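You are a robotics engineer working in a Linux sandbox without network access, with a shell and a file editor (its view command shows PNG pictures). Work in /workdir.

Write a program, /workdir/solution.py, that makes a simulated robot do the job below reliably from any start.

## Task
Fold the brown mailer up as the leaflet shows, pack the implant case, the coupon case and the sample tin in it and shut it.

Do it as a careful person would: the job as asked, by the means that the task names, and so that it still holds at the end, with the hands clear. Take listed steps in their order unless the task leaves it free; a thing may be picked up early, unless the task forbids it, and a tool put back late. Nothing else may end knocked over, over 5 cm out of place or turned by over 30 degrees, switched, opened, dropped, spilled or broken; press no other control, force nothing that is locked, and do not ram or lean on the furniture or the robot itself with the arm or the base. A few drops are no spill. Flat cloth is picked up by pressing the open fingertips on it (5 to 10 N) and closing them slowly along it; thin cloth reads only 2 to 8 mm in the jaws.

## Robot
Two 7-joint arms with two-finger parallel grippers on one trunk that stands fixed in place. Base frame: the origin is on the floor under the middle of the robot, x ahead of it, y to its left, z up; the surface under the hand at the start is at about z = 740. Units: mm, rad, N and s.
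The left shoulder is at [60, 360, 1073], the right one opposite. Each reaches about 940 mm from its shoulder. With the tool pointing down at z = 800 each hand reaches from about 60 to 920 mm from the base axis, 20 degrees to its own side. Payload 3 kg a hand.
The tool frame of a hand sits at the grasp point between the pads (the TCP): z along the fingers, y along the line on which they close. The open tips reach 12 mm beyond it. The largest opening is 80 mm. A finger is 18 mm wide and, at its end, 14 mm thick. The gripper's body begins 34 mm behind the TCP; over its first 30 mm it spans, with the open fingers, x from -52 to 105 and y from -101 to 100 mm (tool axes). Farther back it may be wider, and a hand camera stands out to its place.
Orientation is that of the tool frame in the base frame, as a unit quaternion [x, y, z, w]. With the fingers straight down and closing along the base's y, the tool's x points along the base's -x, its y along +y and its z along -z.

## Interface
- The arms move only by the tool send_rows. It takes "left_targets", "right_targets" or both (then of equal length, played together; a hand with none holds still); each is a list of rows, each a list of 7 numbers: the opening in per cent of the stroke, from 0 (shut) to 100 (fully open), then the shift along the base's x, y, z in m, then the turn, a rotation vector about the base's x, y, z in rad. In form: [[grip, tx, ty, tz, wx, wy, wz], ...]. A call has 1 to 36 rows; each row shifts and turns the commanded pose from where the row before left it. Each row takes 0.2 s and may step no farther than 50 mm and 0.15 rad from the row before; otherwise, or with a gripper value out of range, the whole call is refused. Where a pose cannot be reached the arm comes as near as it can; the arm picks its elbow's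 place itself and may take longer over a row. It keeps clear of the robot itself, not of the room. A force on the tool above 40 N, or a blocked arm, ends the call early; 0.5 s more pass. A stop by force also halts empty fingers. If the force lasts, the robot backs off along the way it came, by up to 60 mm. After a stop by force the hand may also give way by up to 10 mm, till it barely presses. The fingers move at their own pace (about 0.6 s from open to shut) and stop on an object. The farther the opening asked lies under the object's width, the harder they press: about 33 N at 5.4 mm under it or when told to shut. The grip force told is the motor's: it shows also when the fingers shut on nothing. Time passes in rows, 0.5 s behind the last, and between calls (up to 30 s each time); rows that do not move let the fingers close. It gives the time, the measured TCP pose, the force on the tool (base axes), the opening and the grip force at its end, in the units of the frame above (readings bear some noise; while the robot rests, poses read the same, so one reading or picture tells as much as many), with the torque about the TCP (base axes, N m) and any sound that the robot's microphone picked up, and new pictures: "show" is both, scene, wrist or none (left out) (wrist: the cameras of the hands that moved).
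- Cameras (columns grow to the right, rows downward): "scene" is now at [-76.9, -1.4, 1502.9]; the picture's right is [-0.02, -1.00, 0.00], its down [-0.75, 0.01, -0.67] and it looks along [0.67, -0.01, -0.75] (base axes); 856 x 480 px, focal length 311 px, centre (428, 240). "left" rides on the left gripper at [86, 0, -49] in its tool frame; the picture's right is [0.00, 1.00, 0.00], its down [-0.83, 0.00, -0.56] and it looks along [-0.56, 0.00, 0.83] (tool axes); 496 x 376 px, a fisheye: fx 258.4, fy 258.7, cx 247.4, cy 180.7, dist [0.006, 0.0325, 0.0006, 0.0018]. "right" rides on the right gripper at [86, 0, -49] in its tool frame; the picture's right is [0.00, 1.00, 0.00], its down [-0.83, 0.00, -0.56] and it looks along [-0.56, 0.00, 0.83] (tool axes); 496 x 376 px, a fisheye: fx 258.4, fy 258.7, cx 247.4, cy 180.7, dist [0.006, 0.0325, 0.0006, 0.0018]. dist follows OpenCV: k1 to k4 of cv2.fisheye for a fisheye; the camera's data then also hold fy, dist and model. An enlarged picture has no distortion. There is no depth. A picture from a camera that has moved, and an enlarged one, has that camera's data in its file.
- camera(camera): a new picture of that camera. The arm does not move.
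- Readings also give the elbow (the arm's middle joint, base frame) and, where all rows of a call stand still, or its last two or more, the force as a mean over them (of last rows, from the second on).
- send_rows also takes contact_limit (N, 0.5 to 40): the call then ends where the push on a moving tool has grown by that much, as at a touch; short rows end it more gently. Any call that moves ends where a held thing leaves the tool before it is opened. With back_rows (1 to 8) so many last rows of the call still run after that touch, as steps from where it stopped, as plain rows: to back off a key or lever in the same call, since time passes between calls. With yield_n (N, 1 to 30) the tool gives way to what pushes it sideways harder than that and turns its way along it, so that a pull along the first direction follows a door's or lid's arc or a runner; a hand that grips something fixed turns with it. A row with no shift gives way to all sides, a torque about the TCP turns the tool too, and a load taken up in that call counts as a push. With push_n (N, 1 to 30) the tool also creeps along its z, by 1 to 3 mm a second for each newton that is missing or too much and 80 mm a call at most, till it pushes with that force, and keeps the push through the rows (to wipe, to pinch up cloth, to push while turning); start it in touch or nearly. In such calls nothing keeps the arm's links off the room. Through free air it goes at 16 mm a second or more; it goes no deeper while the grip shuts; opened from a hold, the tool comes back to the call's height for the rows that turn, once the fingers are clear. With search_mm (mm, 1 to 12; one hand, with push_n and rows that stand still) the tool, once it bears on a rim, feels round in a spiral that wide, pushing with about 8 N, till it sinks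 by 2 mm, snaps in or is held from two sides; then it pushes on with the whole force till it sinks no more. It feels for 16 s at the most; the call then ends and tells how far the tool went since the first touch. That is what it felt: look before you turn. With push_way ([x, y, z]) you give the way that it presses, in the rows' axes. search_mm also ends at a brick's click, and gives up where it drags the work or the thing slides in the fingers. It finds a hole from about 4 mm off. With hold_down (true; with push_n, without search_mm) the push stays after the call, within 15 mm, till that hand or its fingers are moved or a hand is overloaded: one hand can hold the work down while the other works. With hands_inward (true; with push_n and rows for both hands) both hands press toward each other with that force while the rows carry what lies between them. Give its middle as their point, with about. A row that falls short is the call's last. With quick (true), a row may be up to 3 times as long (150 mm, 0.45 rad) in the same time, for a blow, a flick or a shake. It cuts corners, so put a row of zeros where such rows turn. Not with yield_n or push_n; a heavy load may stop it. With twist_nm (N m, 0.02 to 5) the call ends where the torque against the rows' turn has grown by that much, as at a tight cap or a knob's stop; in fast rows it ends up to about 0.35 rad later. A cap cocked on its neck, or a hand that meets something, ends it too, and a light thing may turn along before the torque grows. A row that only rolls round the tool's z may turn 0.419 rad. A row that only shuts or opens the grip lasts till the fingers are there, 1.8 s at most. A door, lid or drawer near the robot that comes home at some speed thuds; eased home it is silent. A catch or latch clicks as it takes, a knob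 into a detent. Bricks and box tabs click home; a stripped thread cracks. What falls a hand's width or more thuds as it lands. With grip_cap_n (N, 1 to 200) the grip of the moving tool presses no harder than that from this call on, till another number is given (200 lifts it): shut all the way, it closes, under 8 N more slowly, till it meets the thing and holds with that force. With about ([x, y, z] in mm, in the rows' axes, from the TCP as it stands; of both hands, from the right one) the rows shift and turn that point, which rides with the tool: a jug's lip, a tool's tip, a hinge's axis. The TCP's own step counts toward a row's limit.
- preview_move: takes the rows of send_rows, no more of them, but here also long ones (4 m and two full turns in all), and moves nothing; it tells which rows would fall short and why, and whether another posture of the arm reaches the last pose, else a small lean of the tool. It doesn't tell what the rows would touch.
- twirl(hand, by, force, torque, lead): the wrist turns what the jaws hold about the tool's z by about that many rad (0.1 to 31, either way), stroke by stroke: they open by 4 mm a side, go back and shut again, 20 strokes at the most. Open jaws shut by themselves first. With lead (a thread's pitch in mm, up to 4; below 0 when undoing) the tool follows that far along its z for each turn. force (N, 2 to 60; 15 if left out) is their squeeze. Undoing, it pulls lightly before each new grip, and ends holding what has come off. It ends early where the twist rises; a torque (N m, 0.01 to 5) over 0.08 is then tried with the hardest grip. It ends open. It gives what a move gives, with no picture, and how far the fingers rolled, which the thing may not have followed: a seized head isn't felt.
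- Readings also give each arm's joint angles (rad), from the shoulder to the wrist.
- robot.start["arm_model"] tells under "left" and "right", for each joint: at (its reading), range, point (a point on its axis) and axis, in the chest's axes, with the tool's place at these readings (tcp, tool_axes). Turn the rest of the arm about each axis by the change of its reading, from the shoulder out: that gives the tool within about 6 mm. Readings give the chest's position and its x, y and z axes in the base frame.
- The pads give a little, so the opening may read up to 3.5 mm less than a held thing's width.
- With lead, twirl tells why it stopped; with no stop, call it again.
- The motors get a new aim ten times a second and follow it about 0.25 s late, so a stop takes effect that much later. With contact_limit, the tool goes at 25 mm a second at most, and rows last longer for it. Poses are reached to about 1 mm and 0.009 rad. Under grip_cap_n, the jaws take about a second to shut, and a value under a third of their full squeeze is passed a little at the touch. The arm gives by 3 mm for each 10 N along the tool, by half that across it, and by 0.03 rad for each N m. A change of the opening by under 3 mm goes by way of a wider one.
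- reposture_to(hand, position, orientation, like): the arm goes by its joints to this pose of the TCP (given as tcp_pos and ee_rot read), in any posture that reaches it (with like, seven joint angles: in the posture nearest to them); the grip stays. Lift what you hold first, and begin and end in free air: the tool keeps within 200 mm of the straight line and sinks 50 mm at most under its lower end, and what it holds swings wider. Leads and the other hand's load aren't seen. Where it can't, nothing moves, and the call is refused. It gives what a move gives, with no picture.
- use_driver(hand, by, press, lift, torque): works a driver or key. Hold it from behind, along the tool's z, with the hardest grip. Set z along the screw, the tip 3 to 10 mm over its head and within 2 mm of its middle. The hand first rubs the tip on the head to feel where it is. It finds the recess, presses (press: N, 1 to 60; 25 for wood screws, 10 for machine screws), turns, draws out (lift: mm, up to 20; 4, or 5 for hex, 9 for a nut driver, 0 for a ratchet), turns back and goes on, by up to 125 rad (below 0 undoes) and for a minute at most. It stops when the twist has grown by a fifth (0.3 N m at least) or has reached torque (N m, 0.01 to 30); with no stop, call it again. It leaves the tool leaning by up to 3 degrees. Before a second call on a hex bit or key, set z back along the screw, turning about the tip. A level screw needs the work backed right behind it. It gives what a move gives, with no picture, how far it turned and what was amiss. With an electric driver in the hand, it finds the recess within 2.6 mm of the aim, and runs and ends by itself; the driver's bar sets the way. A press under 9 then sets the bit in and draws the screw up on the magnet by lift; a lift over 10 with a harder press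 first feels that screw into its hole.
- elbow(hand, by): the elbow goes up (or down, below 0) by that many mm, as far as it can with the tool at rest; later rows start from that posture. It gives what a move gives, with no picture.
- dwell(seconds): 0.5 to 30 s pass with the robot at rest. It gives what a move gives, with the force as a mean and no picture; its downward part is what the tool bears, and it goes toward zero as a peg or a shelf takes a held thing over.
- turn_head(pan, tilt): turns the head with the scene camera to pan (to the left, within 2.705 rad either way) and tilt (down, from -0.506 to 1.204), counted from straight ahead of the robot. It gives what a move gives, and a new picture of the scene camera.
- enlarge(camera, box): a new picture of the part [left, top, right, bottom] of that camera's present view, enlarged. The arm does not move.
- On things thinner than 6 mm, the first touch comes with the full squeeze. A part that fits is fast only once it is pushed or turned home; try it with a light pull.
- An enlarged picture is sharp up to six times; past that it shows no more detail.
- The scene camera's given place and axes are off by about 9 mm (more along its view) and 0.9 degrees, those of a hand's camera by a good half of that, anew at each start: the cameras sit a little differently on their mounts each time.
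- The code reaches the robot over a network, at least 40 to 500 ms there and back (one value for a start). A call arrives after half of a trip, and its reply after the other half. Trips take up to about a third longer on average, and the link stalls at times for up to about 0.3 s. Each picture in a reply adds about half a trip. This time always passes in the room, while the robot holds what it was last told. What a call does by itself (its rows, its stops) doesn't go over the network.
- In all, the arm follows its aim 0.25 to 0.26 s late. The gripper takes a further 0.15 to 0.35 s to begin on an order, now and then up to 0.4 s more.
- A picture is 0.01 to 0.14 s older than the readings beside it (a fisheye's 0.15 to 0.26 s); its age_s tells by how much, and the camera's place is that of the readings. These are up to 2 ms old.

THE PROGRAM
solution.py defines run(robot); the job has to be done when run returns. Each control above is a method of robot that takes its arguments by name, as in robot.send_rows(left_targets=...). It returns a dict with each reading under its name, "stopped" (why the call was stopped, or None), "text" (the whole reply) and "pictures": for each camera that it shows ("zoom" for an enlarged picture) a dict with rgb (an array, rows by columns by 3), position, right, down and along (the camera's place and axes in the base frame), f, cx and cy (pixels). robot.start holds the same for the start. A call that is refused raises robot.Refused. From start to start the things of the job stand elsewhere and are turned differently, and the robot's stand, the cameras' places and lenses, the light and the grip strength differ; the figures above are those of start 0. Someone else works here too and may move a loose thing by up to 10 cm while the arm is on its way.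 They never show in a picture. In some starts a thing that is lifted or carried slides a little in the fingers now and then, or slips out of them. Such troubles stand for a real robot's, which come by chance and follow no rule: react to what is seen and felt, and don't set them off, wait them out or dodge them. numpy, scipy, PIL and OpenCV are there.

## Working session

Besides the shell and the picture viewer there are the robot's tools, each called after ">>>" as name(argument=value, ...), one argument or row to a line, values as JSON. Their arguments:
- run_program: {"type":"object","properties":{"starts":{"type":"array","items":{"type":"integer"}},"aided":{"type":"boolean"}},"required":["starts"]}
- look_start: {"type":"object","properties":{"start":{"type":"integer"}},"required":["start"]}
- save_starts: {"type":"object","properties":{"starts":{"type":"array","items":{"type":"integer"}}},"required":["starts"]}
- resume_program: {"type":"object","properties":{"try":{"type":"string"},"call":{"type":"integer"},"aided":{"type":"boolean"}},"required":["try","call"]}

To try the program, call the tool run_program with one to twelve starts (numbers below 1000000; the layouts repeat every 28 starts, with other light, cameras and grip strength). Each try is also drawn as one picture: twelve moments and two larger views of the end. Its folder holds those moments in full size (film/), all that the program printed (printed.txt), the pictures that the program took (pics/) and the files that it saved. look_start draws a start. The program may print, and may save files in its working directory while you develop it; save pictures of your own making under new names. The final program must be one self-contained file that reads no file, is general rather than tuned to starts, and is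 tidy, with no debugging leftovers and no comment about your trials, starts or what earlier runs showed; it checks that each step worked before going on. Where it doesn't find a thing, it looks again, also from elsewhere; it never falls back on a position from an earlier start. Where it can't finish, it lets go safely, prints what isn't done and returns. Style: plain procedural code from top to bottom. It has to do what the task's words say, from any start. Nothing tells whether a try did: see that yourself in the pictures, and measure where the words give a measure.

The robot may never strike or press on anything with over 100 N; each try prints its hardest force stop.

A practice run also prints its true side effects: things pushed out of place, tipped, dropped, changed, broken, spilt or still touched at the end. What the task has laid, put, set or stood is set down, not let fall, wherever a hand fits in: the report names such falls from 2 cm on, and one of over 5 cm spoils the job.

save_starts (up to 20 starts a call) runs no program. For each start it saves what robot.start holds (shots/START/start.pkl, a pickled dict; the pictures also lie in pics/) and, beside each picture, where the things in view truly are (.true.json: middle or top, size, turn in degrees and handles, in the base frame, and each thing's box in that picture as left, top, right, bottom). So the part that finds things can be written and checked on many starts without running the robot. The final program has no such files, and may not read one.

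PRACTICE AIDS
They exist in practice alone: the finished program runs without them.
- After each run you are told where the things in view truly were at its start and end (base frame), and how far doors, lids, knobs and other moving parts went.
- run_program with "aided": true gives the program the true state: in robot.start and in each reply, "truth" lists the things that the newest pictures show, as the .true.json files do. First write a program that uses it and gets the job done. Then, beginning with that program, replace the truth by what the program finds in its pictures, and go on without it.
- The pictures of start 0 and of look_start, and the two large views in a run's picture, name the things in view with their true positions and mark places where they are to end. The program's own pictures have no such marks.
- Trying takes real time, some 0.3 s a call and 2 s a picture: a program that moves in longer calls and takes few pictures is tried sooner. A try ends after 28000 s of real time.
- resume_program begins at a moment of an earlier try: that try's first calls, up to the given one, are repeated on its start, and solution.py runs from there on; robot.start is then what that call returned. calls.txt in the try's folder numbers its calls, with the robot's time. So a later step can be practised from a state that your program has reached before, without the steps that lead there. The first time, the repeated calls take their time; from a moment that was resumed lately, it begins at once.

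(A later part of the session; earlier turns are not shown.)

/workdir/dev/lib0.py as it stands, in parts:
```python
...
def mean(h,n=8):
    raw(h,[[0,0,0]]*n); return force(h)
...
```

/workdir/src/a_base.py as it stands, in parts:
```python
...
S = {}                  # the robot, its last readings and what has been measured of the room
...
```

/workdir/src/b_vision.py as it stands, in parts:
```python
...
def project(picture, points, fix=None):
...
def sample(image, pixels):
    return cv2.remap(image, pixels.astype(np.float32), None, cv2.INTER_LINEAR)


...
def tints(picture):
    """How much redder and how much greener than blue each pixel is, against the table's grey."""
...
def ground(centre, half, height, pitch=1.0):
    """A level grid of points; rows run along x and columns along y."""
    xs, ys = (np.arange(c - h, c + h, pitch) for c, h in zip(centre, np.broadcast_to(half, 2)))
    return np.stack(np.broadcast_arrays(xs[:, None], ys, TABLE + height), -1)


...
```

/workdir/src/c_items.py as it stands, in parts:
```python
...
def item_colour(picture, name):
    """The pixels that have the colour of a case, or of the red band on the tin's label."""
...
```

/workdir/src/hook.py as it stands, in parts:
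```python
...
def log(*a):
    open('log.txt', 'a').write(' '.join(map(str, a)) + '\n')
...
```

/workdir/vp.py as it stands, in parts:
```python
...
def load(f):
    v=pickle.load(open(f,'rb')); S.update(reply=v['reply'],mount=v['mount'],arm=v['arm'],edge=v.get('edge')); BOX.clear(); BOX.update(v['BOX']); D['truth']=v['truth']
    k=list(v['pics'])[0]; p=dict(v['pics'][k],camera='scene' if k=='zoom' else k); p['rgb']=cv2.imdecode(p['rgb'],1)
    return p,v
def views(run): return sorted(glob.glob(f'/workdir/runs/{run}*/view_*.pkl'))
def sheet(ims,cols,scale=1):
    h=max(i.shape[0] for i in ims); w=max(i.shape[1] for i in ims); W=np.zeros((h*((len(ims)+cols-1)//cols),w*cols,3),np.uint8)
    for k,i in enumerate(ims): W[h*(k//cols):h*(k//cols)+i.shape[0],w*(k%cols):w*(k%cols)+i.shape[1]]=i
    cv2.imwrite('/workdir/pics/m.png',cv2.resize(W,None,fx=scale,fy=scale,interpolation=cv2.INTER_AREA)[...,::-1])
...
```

```bash
cd /workdir; cat > lg <<'EOF'
#!/bin/sh
# lg RUN FROM TO : part of a log
sed -n "/^== step $2 /,/^== step ${3:-99} /p" runs/$1*/log.txt | grep -v -e ' enlarg *$' -e ' rest:' -e ' let_go:' | sed -e 's/ t=[0-9]*//' -e 's/  */ /g' -e 's/\[ /[/g' -e 's/\.0\b//g' | cut -c1-${W:-200}
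EOF
chmod +x lg; ./lg 088_start8 2 | tail -22; ./lg 088_start1 1 | grep -v skim | head -70
```

```text
 item implant case [439.8 396.6 179. ] [439, 394, 749] -1 0
 item coupon case [438.7 -380.1 0. ] [440, -379, 748] 180 0
 item sample tin [589.8 -348.3 27.6] [590, -348, 749] -152 0
 share 0.85/447 at 459 -11 -156 err u-0.2 v-0.7 yaw0.1 
#44 slide_to_edge:941 repost |l [-155. -74.6 227.8] F[0.7 0.7 0.3] w79.1 |r [184.3 344.1 247.6] F[-0.4 -0.1 -0.3] w68.6
#45 slide_to_edge:941 repost |l [-154.4 -74.9 228. ] F[-0.5 0.1 0. ] w79.1 |r [155. 74.1 227.2] F[-0.3 -0.1 -1. ] w68.6
#46 slide_to_edge:941 |l [-154.4 -74.6 10.3] F[-0.4 0.7 -0.2] w0 |r [154.9 75.5 9.7] F[0.2 -0.4 -0.5] w0
#47 slide_to_edge:943 |l [-153.9 -74.6 2.8] F[0.4 0.5 0.9] w0 |r [154.7 74.7 2.3] F[0. 0.5 -0.2] w0
#48 slide_to_edge:943 |l [-154.6 -74.1 1.7] F[-1.1 0.5 0. ] w0 |r [154.6 74.3 1.3] F[0.8 -0.1 -0.5] w0
#49 slide_to_edge:943 |l [-154.5 -74.1 1.8] F[0. 0. 0.3] w0 |r [154.6 74.4 1.4] F[0.5 -0.4 -0.9] w0
#50 slide_to_edge:943 |l [-149. -68.7 0.3] F[-0.2 -0.8 0. ] w0 |r [148.2 68. 1.6] F[-0.6 -0.5 -0.2] w0
#51 slide_to_edge:943 |l [-148.9 -68.8 1.4] F[0.1 -0.8 0. ] w0 |r [148.4 68.2 1.5] F[-0.5 0.8 0.5] w0
#52 slide_to_edge:950 |l [-105.8 -134.9 1.3] F[0.6 0.5 0.8] w0 |r [135.7 85.8 1.5] F[0.1 1.3 0.6] w0
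#53 slide_to_edge:950 |l [-52. -190.5 1.7] F[-0.2 0.4 0.2] w0 |r [112.4 93.1 1.5] F[-0. -0.1 0.2] w0
#54 slide_to_edge:950 |l [10.2 -232.1 1.3] F[0.7 -0.3 0.1] w0 |r [81.2 87.1 0.8] F[0.3 0.4 -0.5] w0
#55 slide_to_edge:950 |l [59.6 -254.3 1.1] F[0.6 0.9 -0.8] w0 |r [54.2 72.3 1.6] F[-0.2 -0. 0.1] w0
 share 0.88/251 at 376 49 -91 err u0.1 v0.3 yaw0.4 
#57 slide_to_edge:950 |l [-145.9 -86.9 2. ] F[-0.5 -0.6 -0.6] w0 |r [143.7 65.2 1.7] F[1.4 0.8 -0.9] w0
 share 0.87/251 at 371 50 -90 err u-0.9 v0.2 yaw0.2 
#59 slide_to_edge:954 |l [-148.8 -80.8 41.2] F[-0.5 0.3 0.2] w0 |r [148.1 68.5 54.4] F[0.6 1. 0. ] w0 > ["left hand out of reach, approached as far as the arm can: row 3 (row 3: the arm would meet the
 !! a pose was out of reach
 !! a pose was out of reach
== step 1 find the blank and the things call 0 real 0
#3 measure_room:888 turn_h |l [-399.7 -70. 247.8] F[0.4 0.7 -0.9] w79.9 |r [400.2 -69.9 247.8] F[-0.6 -0.6 -1.5] w80.1
#4 calibrate:661 repost |l [-108.5 25.7 238.1] F[0.9 0.1 0.2] w79.9 |r [454.9 -5.2 247.8] F[-0.1 0.5 0.5] w80.1
#5 calibrate:662 |l [-109. 25.9 238.1] F[0.8 1.1 0.1] w79.9 |r [454.8 -5.1 247.8] F[0.8 -0.4 0.3] w80.1
#6 calibrate:661 repost |l [92.5 -19.5 238.1] F[-0.2 -0.1 0.1] w79.9 |r [454.8 -5.1 247.8] F[-0.3 0.1 0.4] w80.1
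#7 calibrate:662 |l [92.7 -19.8 237.7] F[-0.2 -0.5 -0.8] w79.9 |r [454.8 -5.1 247.8] F[0.3 0.1 -1. ] w80.1
#9 calibrate:661 repost |l [-344.5 34.2 247.8] F[0.3 -0.1 0.2] w79.9 |r [106.8 15.5 237.3] F[0.8 0.8 0.4] w80.1
#10 calibrate:662 |l [-344.3 34.4 247.8] F[-0.8 0.1 0.2] w79.9 |r [107.1 15.6 237.4] F[-0.9 -0.1 0.3] w80.1
 item implant case [334.2 317.1 73. ] [334, 316, 749] 72 0
 item coupon case [431.9 -271.2 51. ] [433, -270, 748] 51 0
 item sample tin None [537, -147, 749] -161 0
 item implant case [334.2 317. 73. ] [334, 316, 749] 72 0
 item coupon case [432. -271.2 52. ] [433, -270, 748] 51 0
 item sample tin None [537, -147, 749] -161 0
#15 locate:780 repost |l [-385.8 18.1 287.4] F[-0.1 -0.1 1.3] w79.9 |r [444.4 -6. 247.9] F[0.3 0.2 -0.1] w80.1
#16 locate:781 |l [-385.7 18.2 287.2] F[0.4 0.2 -0.1] w79.9 |r [444.4 -6. 247.8] F[0.2 -0.8 0.6] w80.1
 item sample tin None [537, -147, 749] -161 0
#17 locate:780 repost |l [-155.6 7.5 287.5] F[-0.6 0.4 0.5] w79.9 |r [443.8 -6.1 247.6] F[0.3 0.3 0.2] w80.1
#18 locate:781 |l [-156.1 7.5 287.7] F[-0.7 0. -0.7] w79.9 |r [443.8 -6.1 247.7] F[-0.5 -0.6 -0.5] w80.1
 item sample tin [536.6 -150. 19.8] [537, -147, 749] -161 0
== step 2 slide the blank to the table's edge call 18 real 27
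 item implant case [334.5 317.4 73. ] [334, 316, 749] 72 0
 item coupon case [432. -271.2 51. ] [433, -270, 748] 51 0
 item sample tin None [537, -147, 749] -161 0
 item implant case [334.2 317.2 73. ] [334, 316, 749] 72 0
 item coupon case [432. -271.3 51. ] [433, -270, 748] 51 0
 item sample tin None [537, -147, 749] -161 0
#22 pick:815 repost |l [-277.2 -67.5 227.8] F[-0.2 0.3 -0.3] w79.9 |r [444.2 -6.4 247.7] F[0.2 0.3 0.8] w80.1
#23 pick:815 |l [-276.4 -67.7 59.8] F[-0.4 0.4 0. ] w79.9 |r [444.1 -6.4 247.7] F[0. -1.1 -0.4] w80.1
 item implant case [332.4 313.7 72. ] [334, 316, 749] 72 0
#24 pick:824 |l [-275.8 -66.5 27.3] F[-0. -0.8 0.7] w79.9 |r [444.1 -6.5 247.7] F[-0.2 0.9 0.2] w80.1
#25 pick:825 |l [-276.6 -68.7 8.5] F[-0.1 -0.1 -0.3] w79.9 |r [444.1 -6.4 247.7] F[0.2 0.9 -0.3] w80.1
#26 pick:827 |l [-276.4 -68.5 8.6] F[-0.6 -0.1 0.1] w54 |r [444.2 -6.3 247.7] F[0. 0.6 -0.4] w80.1
#27 pick:829 |l [-276.9 -68.8 32.6] F[0. 0.5 -1.3] w54 |r [444.1 -6.3 247.7] F[1.2 0.1 -1.3] w80.1
#28 make_room:876 |l [-380.1 21.3 18.6] F[-0.1 0.5 -1. ] w54 |r [444.1 -6.3 247.7] F[-0.1 0.1 0.4] w80.1
#29 set_down:841 |l [-380.1 22.7 8.6] F[0.3 1.1 0.7] w54 |r [444.1 -6.4 247.7] F[-0.2 0.7 0.4] w80.1 > ["stopped in row 3 (left hand): the force on the tool changed by as much as was asked; the comman
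#30 set_down:843 |l [-380.1 22.7 8.6] F[0.3 0.5 0.2] w78.8 |r [444.1 -6.4 247.7] F[1. 0.8 0.1] w80.1
 item implant case [420.2 426.7 179. ] [419, 425, 749] 0 0
 item coupon case [432. -271.4 51. ] [433, -270, 748] 51 0
 item sample tin None [537, -147, 749] -161 0
 item implant case [420.2 426.7 179. ] [419, 425, 749] 0 0
 item coupon case [432. -271.2 51. ] [433, -270, 748] 51 0
 item sample tin None [537, -147, 749] -161 0
#36 pick:815 repost |l [-355. 31.9 247.3] F[-1. 0.3 0. ] w78.8 |r [315.2 2.4 227.4] F[0.5 0.2 0.7] w80.1
#37 pick:815 |l [-355. 31.7 247.4] F[0.1 0.6 0.4] w78.8 |r [314.4 -0.1 59.9] F[0. 0.3 0.1] w80.1
 item coupon case [431.8 -271.7 52. ] [433, -270, 748] 51 0
#38 pick:824 |l [-354.9 31.6 247.4] F[0. 0.9 0.2] w78.8 |r [316.2 0.2 25.4] F[0.2 -0.6 0.6] w80.1
#39 pick:825 |l [-354.8 31.8 247.4] F[-0.1 0.4 -0.4] w78.8 |r [315.9 1.8 6.8] F[-0.1 -0.5 0.1] w80.1
#40 pick:827 |l [-354.8 31.7 247.4] F[0.3 -0.7 -0.8] w78.8 |r [316. 1.8 6.9] F[-1. -0.5 0.6] w43.7
#41 pick:829 |l [-354.8 31.8 247.4] F[0.4 -0.5 0.1] w78.8 |r [316.3 0.6 31.7] F[0.8 -0.9 -0.5] w43.7
#42 make_room:876 |l [-354.7 31.8 247.4] F[-0.1 0.7 -0.3] w78.8 |r [424.1 5.2 18.4] F[-0.4 -0.5 -0.4] w43.7
#43 set_down:841 |l [-354.8 31.7 247.4] F[0. 0.1 -0.1] w78.8 |r [423.1 4.8 6.9] F[0.9 -0. 0.2] w43.7 > ["stopped in row 3 (right hand): the force on the tool changed by as much as was asked; the comma
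#44 set_down:843 |l [-354.8 31.7 247.4] F[-0. -0.3 -0.3] w78.8 |r [424.2 4.6 7.2] F[0.5 -0.9 0.7] w69
 item implant case [420. 426.8 0. ] [419, 425, 749] 0 0
 item coupon case [441.1 -381.8 1. ] [442, -379, 748] 0 0
 item sample tin None [537, -147, 749] -161 0
 item implant case [420.2 426.6 179. ] [419, 425, 749] 0 0
 item coupon case [440.7 -381.7 1. ] [442, -379, 748] 0 0
 item sample tin None [537, -147, 749] -161 0
#50 locate:780 repost |l [-354.7 31.8 247.4] F[0.4 -0. 0.1] w78.8 |r [473.2 -22.5 287.5] F[0.1 -1.1 0.2] w69
#51 locate:781 |l [-354.8 31.7 247.4] F[-0.5 1. 0.5] w78.8 |r [473.5 -22.5 287.8] F[-0.1 0.2 -0.1] w69
 item sample tin [536.7 -141.5 20.6] [537, -147, 749] -161 0
#52 pick:815 repost |l [-354.8 31.8 247.4] F[0.3 -0.1 0.2] w78.8 |r [191.4 112.4 227.7] F[-0.4 -0.3 0.4] w69
#53 pick:815 |l [-354.8 31.6 247.5] F[-0.5 -1.1 -0.2] w78.8 |r [188.1 109.8 62.2] F[-0.2 -0.5 0.1] w79.6
 item sample tin [535.6 -146.9 18.4] [537, -147, 749] -161 0
#54 pick:824 |l [-354.9 31.7 247.4] F[-0.8 -0.5 -0.6] w78.8 |r [189.9 110.7 26.8] F[0.2 0.7 0.2] w79.6
#55 pick:825 |l [-354.9 31.7 247.4] F[-0.5 -0.4 -0.6] w78.8 |r [190. 112.4 17.9] F[-0.4 -0.5 0.7] w79.6 > ["stopped in row 4 (right hand): the force on the tool changed by as much as was asked; the co
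 !! a finger met something beside the sample tin
 share 0.86/417 at 415 44 -87 err u-0.2 v-0.1 yaw0.3 
 item implant case [420.2 426.7 179. ] [419, 425, 749] 0 0
```

```bash
cd /workdir; grep -h "out of reach" runs/088_start8/log.txt | cut -c100-500; tail -4 runs/088_start8/calls.txt | cut -c1-300; cat > /tmp/t.py <<'EOF'
exec(open('vp.py').read())
ims=[]
for f in views('088_start1/')[0:0]+sorted(glob.glob('runs/088_start1/view_*.pkl')):
    p,v=load(f)
    if v['who']!='survey': continue
    for t in v['truth']:
        if t['name']=='sample tin':
            g=ground(t['centre'][:2],50,18,0.5); px=project(p,g)
            im=sample(p['rgb'],px); red,green=tints(p); r=sample(red,px); gr=sample(green,px)
            print(f[-7:],r[60:140,60:140].max(), np.percentile(r[60:140,60:140],[90,95]),gr[r>0.12].mean())
            ims+= [im, np.dstack([np.clip(r*800,0,255)]*3).astype(np.uint8), np.dstack([sample(np.uint8(item_colour(p,t['name']))*255,px)]*3)]
    if len(ims)>5: break
for f in sorted(glob.glob('runs/088_start8/view_*.pkl'))[-2:]:
    p,v=load(f); print(v['reply']['left_joint angles'], v['reply']['left_elbow'], v['reply']['right_joint angles'])
print(S['arm']['left']['range'].T)
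sheet(ims,6,1)
EOF
python3 - < /tmp/t.py 2>&1
```

```text
] F[0.6 1.  0. ] w0.0 > ["left hand out of reach, approached as far as the arm can: row 3 (row 3: the arm would meet the robot's body; short by 13.0 mm and 0.0 rad)"]

9 -0.  -0.4] w0.0 > ['left hand out of reach, approached as far as the arm can: row 3 (row 3: joint 4 at its end (1 is at the shoulder); short by 8.0 mm and 0.0 rad)']

57 99.9 s send_rows
58 100.0 s enlarge
59 101.3 s send_rows
60 103.1 s send_rows
013.pkl 0.49490947 [0.2 0.2] -0.004452617
014.pkl 0.47727013 [0.2 0.2] -0.0020938984
[0.131, 0.34, 0.145, 2.8, -1.464, 0.051, 0.152] [239.8, 324.3, 1345.4] [0.572, 0.457, 0.023, 2.478, -0.033, 0.208, -0.948]
[0.148, 0.333, 0.14, 2.81, -1.511, 0.049, 0.239] [239.4, 322.7, 1343.3] [0.576, 0.457, 0.026, 2.478, -0.042, 0.208, -0.956]
[[-2.9 -1.7 -2.9  0.1 -2.9 -0.6 -3.6]
 [ 2.9  1.7  2.9  3.   2.9  3.1  2.1]]
```

View /workdir/pics/m.png

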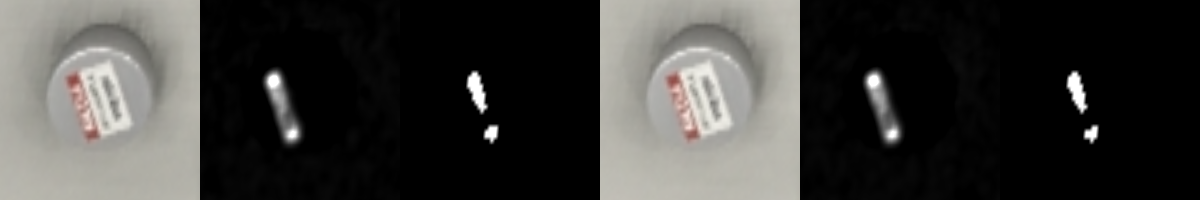

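View /workdir/runs/088_start8/film.png

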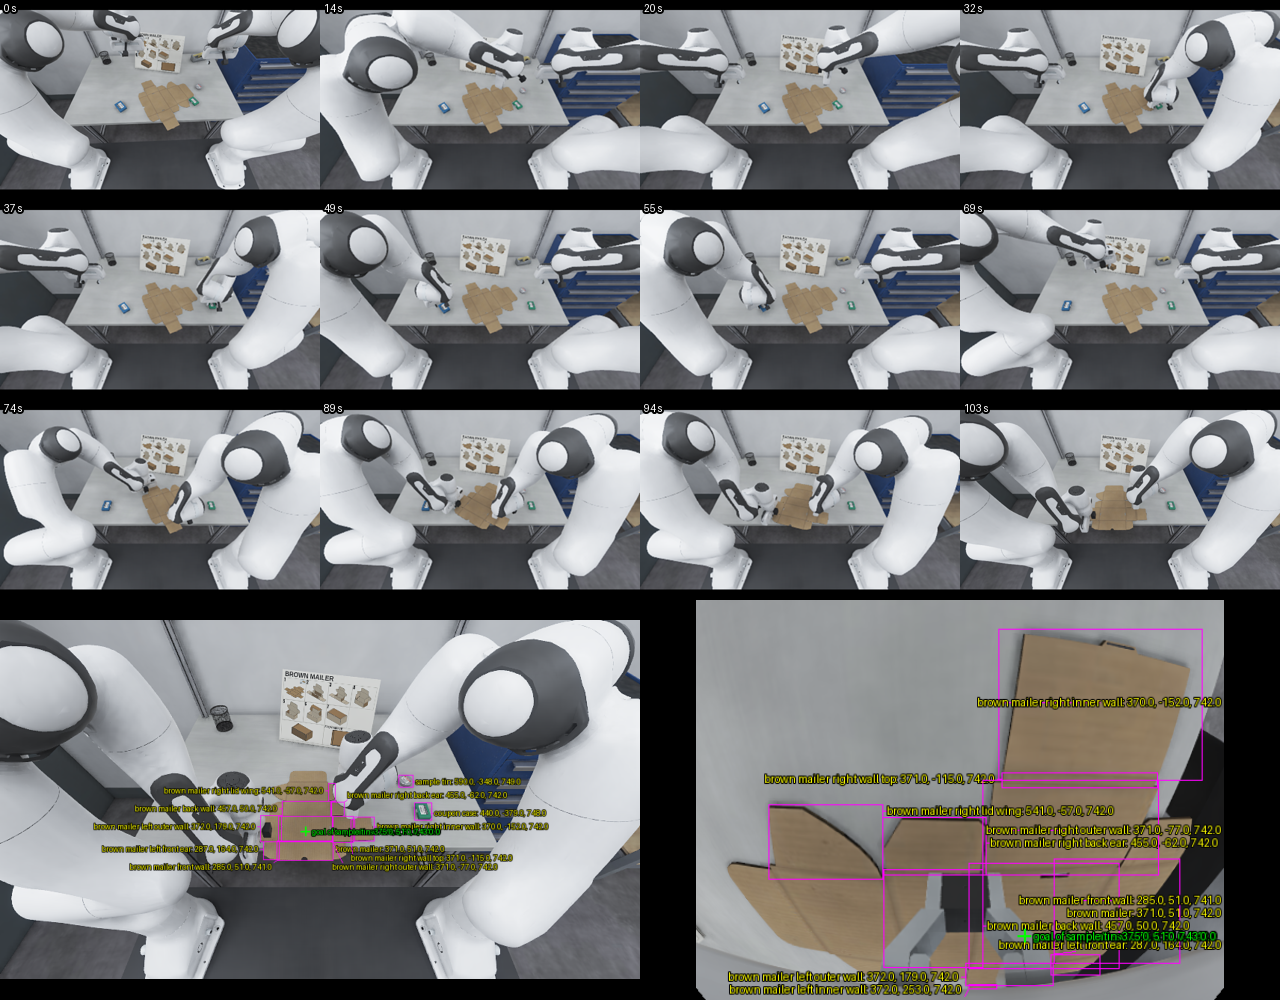

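```bash
cd /workdir && ls && wc -l src/* && cat mk lg
```

```text
dev
last.sh
lg
mk
mk.py
mk.sh
mont.py
pics
rect.py
runs
shots
show.py
solution.py
src
start0
vp.py
  403 src/a_base.py
  279 src/b_vision.py
  201 src/c_items.py
  504 src/d_steps.py
   57 src/e_run.py
   83 src/hook.py
   19 src/t1.py
 1546 total
#!/bin/sh
cd /workdir; A="$*" python3 - < mk.py
#!/bin/sh
# lg RUN FROM TO : part of a log
sed -n "/^== step $2 /,/^== step ${3:-99} /p" runs/$1*/log.txt | grep -v -e ' enlarg *$' -e ' rest:' -e ' let_go:' | sed -e 's/ t=[0-9]*//' -e 's/  */ /g' -e 's/\[ /[/g' -e 's/\.0\b//g' | cut -c1-${W:-200}
```

```bash
cd /workdir && cat src/a_base.py
```

```text
"""Fold the brown mailer, pack the two cases and the tin in it, and shut it.

Lengths are in mm and angles in degrees. The box frame stands on the table under the middle of
the mailer's base: u to the right, v toward the lid, z up. A fold angle is 0 where the card is flat.
A pose of a hand is (position, rotation, opening in mm or None, longest step per row).
"""
import re

import cv2
import numpy as np
from scipy.optimize import least_squares
from scipy.spatial.transform import Rotation as Rot

TABLE = 740.0           # height of the table top
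PLATE = 168.0           # front edge of the plate that the arms stand on
TIP = 12.3              # from the TCP to the fingertips
TRAVEL = 240.0          # height over the table at which a hand changes its posture
SIDE = {'left': -1, 'right': 1}
OTHER = {'left': 'right', 'right': 'left'}
DOWN = Rot.from_quat([0, 1, 0, 0])
ITEMS = {'implant case': (82, 54, 18), 'coupon case': (66, 44, 17), 'sample tin': (52, 52, 18)}

S = {}                  # the robot, its last readings and what has been measured of the room
BOX = {}                # the mailer: x, y, yaw and the fold angle of each panel


class Trouble(Exception):
    """A step did not come out as it should."""


def require(condition, complaint):
    if not condition:
        raise Trouble(complaint)


def vec(*values):
    return np.array(values, float)


def cos(angle):
    return np.cos(np.radians(angle))


def sin(angle):
    return np.sin(np.radians(angle))


def spin(axis, angle):
    return Rot.from_euler(axis, angle, degrees=True)


def rodrigues(axis, radians):
    x, y, z = axis
    cross = np.array([[0, -z, y], [z, 0, -x], [-y, x, 0]])
    return np.eye(3) + np.sin(radians) * cross + (1 - np.cos(radians)) * cross @ cross


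# ---------------------------------------------------------------- the mailer's shape

def rectangle(u0, u1, v0, v1):
    return [(u0, v0), (u1, v0), (u1, v1), (u0, v1)]


def cut_panels():
    """Each panel of the flat blank: its parent, a point and the axis of its crease, its outline."""
    tuck = [(76.7, 220), (76.7, 262), (74, 272), (67, 279.3), (57, 282)]
    ear = [(90, 54), (137.4, 54), (137.4, 103), (113, 117), (90, 118)]
    wing = [(82, 122), (100, 125), (116, 133), (131, 146), (142.3, 163), (142.3, 192), (82, 212.5)]
    inner = [(169.3, -48.3), (236, -45.5), (236, 45.5), (169.3, 48.3)]
    panels = {'base': (None, None, None, rectangle(-93.5, 93.5, -51.5, 51.5)),
              'front': ('base', (0, -51.5), (-1, 0), rectangle(-90, 90, -120.5, -51.5)),
              'back': ('base', (0, 51.5), (1, 0), rectangle(-90, 90, 51.5, 120.5)),
              'lid': ('back', (0, 120.5), (1, 0), rectangle(-82, 82, 120.5, 220)),
              'tuck': ('lid', (0, 220), (1, 0), tuck + [(-u, v) for u, v in tuck[::-1]])}
    for side, s in SIDE.items():
        for name, parent, crease, outline in (
                ('front ear', 'front', 90, [(u, -v) for u, v in ear]),
                ('back ear', 'back', 90, ear),
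                ('wing', 'lid', 82, wing),
                ('wall', 'base', 93.5, rectangle(93.5, 162.5, -52.5, 52.5)),
                ('strip', side + ' wall', 162.5, rectangle(162.5, 169.3, -50, 50)),
                ('inner wall', side + ' strip', 169.3, inner)):
            panels[f'{side} {name}'] = parent, (s * crease, 0), (0, -s), [(s * u, v) for u, v in outline]
    return panels


PANELS = cut_panels()
FOLDS = list(PANELS)[1:]


def frames(angles):
    """For each panel, the rotation and shift that take it from the flat blank to its folded place."""
    out = {'base': (np.eye(3), np.zeros(3))}
    for name in FOLDS:
        parent, point, axis, _ = PANELS[name]
        fold, point = rodrigues((*axis, 0), np.radians(angles.get(name, 0))), vec(*point, 1.5)
        rotation, shift = out[parent]
        out[name] = rotation @ fold, shift + rotation @ (point - fold @ point)
    return out


def on_panel(name, u, v, angles, depth=1.5):
    """Where a point of the flat blank lies in the box frame; depth 0 is the card's outer face."""
    rotation, shift = frames(angles)[name]
    return rotation @ vec(u, v, depth) + shift


def heading():
    return spin('z', BOX['yaw'])


def world(u, v, z):
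    return vec(BOX['x'], BOX['y'], TABLE) + heading().apply([u, v, z])


def in_box(point):
    return heading().inv().apply(point - world(0, 0, 0))


# ---------------------------------------------------------------- the arms' postures

def read_arm_models(start):
    chest, origin = np.array(start['chest axes']).T, vec(*start['chest position'])
    S['arm'] = {}
    for hand in SIDE:
        model = start['arm_model'][hand]
        axes = np.array(model['axis']) @ chest.T
        S['arm'][hand] = {'at': vec(*model['at']), 'range': np.array(model['range']),
                          'points': np.array(model['point']) @ chest.T + origin,
                          'axes': axes / np.linalg.norm(axes, axis=1)[:, None],
                          'tcp': chest @ model['tcp'] + origin,
                          'tool': chest @ np.array(model['tool_axes']).T}


def forward(hand, joints):
    """The joints' points and axes and the tool's place and axes at these joint angles."""
    arm = S['arm'][hand]
    rotation, shift, points, axes = np.eye(3), np.zeros(3), [], []
    for point, axis, change in zip(arm['points'], arm['axes'], joints - arm['at']):
        points.append(rotation @ point + shift)
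        axes.append(rotation @ axis)
        turn = rodrigues(axis, change)
        rotation, shift = rotation @ turn, shift + rotation @ (point - turn @ point)
    return np.array(points), np.array(axes), rotation @ arm['tcp'] + shift, rotation @ arm['tool']


def inverse(hand, position, rotation, joints, swivel):
    """Joint angles for a pose with the elbow swung outward by swivel, or None."""
    low, high = S['arm'][hand]['range'].T
    for _ in range(40):
        points, axes, tcp, tool_axes = forward(hand, joints)
        line = (points[4] - points[0]) / np.linalg.norm(points[4] - points[0])
        level = np.cross([0, 0, 1], line) / np.hypot(*line[:2])
        elbow = points[3] - points[0]
        out, up = -SIDE[hand] * level, np.cross(line, level)
        a, b = elbow @ out, elbow @ up
        swing = np.cross(axes[:3], elbow) @ (b * out - a * up) / (a * a + b * b)
        error = np.r_[(position - tcp) / 300, Rot.from_matrix(rotation.as_matrix() @ tool_axes.T).as_rotvec(),
                      np.radians(swivel) - np.arctan2(a, b)]
        if np.abs(error).max() < 2e-3:
            return joints
        jacobian = np.vstack([np.cross(axes, tcp - points).T / 300, axes.T, np.r_[swing, 0, 0, 0, 0]])
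        change = jacobian.T @ np.linalg.solve(jacobian @ jacobian.T + 1e-3 * np.eye(7), error)
        joints = np.clip(joints + change / max(1, 2 * np.abs(change).max()), low, high)
    return None


def arm_balls(hand, joints):
    """Balls (x, y, z, radius) that fill the arm from the shoulder to the gripper."""
    points, _, tcp, tool_axes = forward(hand, joints)
    back = -tool_axes[:, 2]
    links = [(points[1], points[3], 65), (points[3], points[4], 62), (points[4], tcp + 207 * back, 58),
             (tcp + 250 * back, tcp + 130 * back, 52)]
    return np.array([[*point, radius] for a, b, radius in links for point in np.linspace(a, b, 8)])


def postures(hand, position, rotation):
    """Postures that reach a pose; first those far from the joints' ends and from the other arm."""
    low, high = S['arm'][hand]['range'].T
    others = arm_balls(OTHER[hand], vec(*reading(OTHER[hand], 'joint angles')))
    found = []
    for swivel in range(0, 60, 10):
        for roll in (-2.4, -0.8, 0.8):
            q = inverse(hand, position, rotation, vec(0.2, 0.3, 0.2, 2.0, 0, 1.0, roll), swivel)
            if q is None or any(np.abs(q - known).max() < 0.1 for _, known in found):
                continue
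            balls = arm_balls(hand, q)[:, None]
            room = (np.linalg.norm(balls[..., :3] - others[:, :3], axis=2) - balls[..., 3] - others[:, 3]).min()
            cramp = np.maximum(0, 0.6 - np.minimum(q - low, high - q))
            cost = (((swivel - 25) / 60) ** 2 + 4 * cramp @ cramp + 0.05 * (q[0] ** 2 + q[2] ** 2 + q[4] ** 2)
                    + 2 * max(0, 0.3 - q[5]) + max(0, 40 - room) / 40)
            found.append((cost, q))
    return [q for _, q in sorted(found, key=lambda entry: entry[0])]


# ---------------------------------------------------------------- moving the hands

def call(control, **arguments):
    reply = getattr(S['robot'], control)(**arguments)
    if 'left_tcp_pos' in reply:
        S['reply'] = reply
    return reply


def reading(hand, name):
    return S['reply'][f'{hand}_{name}']


def measured(hand):
    return vec(*reading(hand, 'tcp_pos')), Rot.from_quat(reading(hand, 'ee_rot'))


def force(hand):
    return heading().inv().apply(reading(hand, 'contact_force'))


def width(hand):
    return reading(hand, 'grip_width')


def tip_height(hand):
    position, rotation = measured(hand)
    return position[2] + rotation.apply([0, 0, TIP])[2] - TABLE


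def take_aim_from_readings(hand):
    """The commanded pose is the measured one less what the arm gives under its load."""
    position, rotation = measured(hand)
    load, axis = vec(*reading(hand, 'contact_force')), rotation.apply([0, 0, 1])
    if np.linalg.norm(load) >= 2:
        position = position - 0.15 * (load + axis * (load @ axis))
    S['aim'][hand] = position, rotation


def pose(position, rotation, opening=None):
    return position, rotation, opening, 45


def here(hand, opening=None):
    return pose(*S['aim'][hand], opening)


def paced(step, *poses):
    return [(*p[:3], step) for p in poses]


def opened(p, opening):
    return p[0], p[1], opening, p[3]


def shifted(p, u=0, v=0, z=0):
    return (p[0] + heading().apply([u, v, z]), *p[1:])


def drawn_back(p, distance):
    return (p[0] - p[1].apply([0, 0, distance]), *p[1:])


def swung(p, point, axis, angle):
    """The pose turned about an axis through a point, both in the box frame."""
    turn, centre = Rot.from_rotvec(np.radians(angle) * heading().apply(axis)), world(*point)
    return (centre + turn.apply(p[0] - centre), turn * p[1], *p[2:])


def tool(camera=-90, lean_u=0, lean_v=0):
    """Fingers down, the hand camera toward an azimuth of the box frame, the wrist leaning along u and v."""
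    return heading() * spin('x', -lean_v) * spin('y', lean_u) * spin('z', camera - 180) * DOWN


def side_tool(hand, lean_out=0, lean_v=0):
    """Fingers down and closing along v, the camera on the hand's own side."""
    return tool(0 if hand == 'right' else 180, SIDE[hand] * lean_out, lean_v)


def tips_at(point, rotation, opening=None):
    """The pose that puts the middle between the fingertips at a point of the box frame."""
    return pose(world(*point) - rotation.apply([0, 0, TIP]), rotation, opening)


def pad_at(point, rotation, toward, depth, opening=80):
    """The pose in which the finger on the side `toward` touches a point, depth from its tip."""
    side = np.sign(rotation.apply([0, 1, 0]) @ heading().apply([*toward, 0]))
    return pose(world(*point) - rotation.apply([0, side * opening / 2, TIP - depth]), rotation, opening)


def cut_into_rows(hand, poses):
    rows, (position, rotation) = [], S['aim'][hand]
    for goal, goal_rotation, opening, step in poses:
        turn = (goal_rotation * rotation.inv()).as_rotvec()
        count = max(1, int(np.ceil(max(np.linalg.norm(goal - position) / step, np.linalg.norm(turn) / 0.14))))
        for share in np.arange(1, count + 1) / count:
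            rows.append((position + (goal - position) * share, Rot.from_rotvec(turn * share) * rotation, opening))
        position, rotation = goal, goal_rotation
    return rows


def play(paths, **options):
    """Take one hand or both through their poses. Returns the last reply."""
    paths = {hand: cut_into_rows(hand, poses) for hand, poses in paths.items()}
    total, done = max(map(len, paths.values())), 0
    while done < total:
        count, targets = min(36, total - done), {}
        for hand, path in paths.items():
            rows = targets[hand + '_targets'] = []
            for index in range(done, done + count):
                position, rotation, opening = path[min(index, len(path) - 1)]
                if opening is not None:
                    S['opening'][hand] = float(np.clip(opening, 0, 80))
                last, last_rotation = S['aim'][hand]
                rows.append([S['opening'][hand] / 0.8, *((position - last) / 1000).tolist(),
                             *(rotation * last_rotation.inv()).as_rotvec().tolist()])
                S['aim'][hand] = position, rotation
        reply = call('send_rows', **targets, **options)
        for hand in paths:
            astray = np.linalg.norm(measured(hand)[0] - S['aim'][hand][0]) > 12
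            if reply['stopped'] or 'push_n' in options or astray:
                take_aim_from_readings(hand)
        if reply['stopped'] and 'left the tool' in reply['text'] and not S['carrying']:
            row = re.search(r'stopped in row (\d+)', reply['text'])
            done += int(row.group(1)) if row else count
            continue
        if reply['stopped'] and 'contact_limit' in options:
            break
        require(not reply['stopped'], f"a move was stopped: {reply['stopped']}")
        require('out of reach' not in reply['text'], 'a pose was out of reach')
        done += count
    return reply


def move(hand, poses, **options):
    return play({hand: poses}, **options)


def grip(hand, opening, rows=4):
    return move(hand, [here(hand, opening)] * rows)


def lifted(hand, height):
    """The path straight up to a height of the TCP over the table."""
    return paced(30, shifted(here(hand), z=max(0, TABLE + height - S['aim'][hand][0][2])))


def travel(hand, goal):
    """Rise, go in a good posture to the place over a pose, and return the path down to it."""
    if S['holds'][hand]:
        let_go(hand)
    if S['aim'][hand][0][2] < TABLE + TRAVEL - 1:
        move(hand, lifted(hand, TRAVEL))
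    position, rotation = vec(*goal[0][:2], max(goal[0][2], TABLE + TRAVEL)), goal[1]
    for like in [{'like': q.tolist()} for q in postures(hand, position, rotation)[:4]] + [{}]:
        try:
            call('reposture_to', hand=hand, position=position.tolist(), orientation=rotation.as_quat().tolist(), **like)
        except S['robot'].Refused:
            continue
        if np.linalg.norm(measured(hand)[0] - position) < 8:
            S['aim'][hand] = position, rotation
            return [here(hand, goal[2])] * 2 + paced(35, goal)
        take_aim_from_readings(hand)
    raise Trouble(f'the {hand} hand found no way to its place')


def push_down(hand, newtons, **options):
    for _ in range(4):
        move(hand, [here(hand)] * 5, push_n=newtons, push_way=[0, 0, -1], **options)
        if force(hand)[2] > 0.6 * newtons:
            return
    raise Trouble(f'the {hand} hand found nothing to press on')


def hold_down(hand, newtons, touching=False):
    if not touching:
        push_down(hand, 3)
    push_down(hand, newtons, hold_down=True)


def ease(hand, newtons=1):
    move(hand, [here(hand)] * 4, push_n=newtons, push_way=[0, 0, -1])


def let_go(hand):
    """End a press or a pinch without dragging what the fingers touch."""
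    S['holds'][hand] = None
    if force(hand)[2] > 4:
        ease(hand)
    if width(hand) > 1.5 and reading(hand, 'finger_force') > 5:
        grip(hand, width(hand) + 25)
    if tip_height(hand) < 110:
        move(hand, [shifted(here(hand), z=z) for z in (1.5, 4.5, 12.5)])


def rest(hand):
    """Put a hand where it hides nothing on the table."""
    place = vec(430, -SIDE[hand] * 400, TABLE + TRAVEL + 20)
    if np.linalg.norm(measured(hand)[0] - place) > 8:
        let_go(hand)
        travel(hand, pose(place, DOWN))


def rest_both():
    for hand in sorted(SIDE, key=lambda name: S['holds'][name] is not None):
        rest(hand)
```

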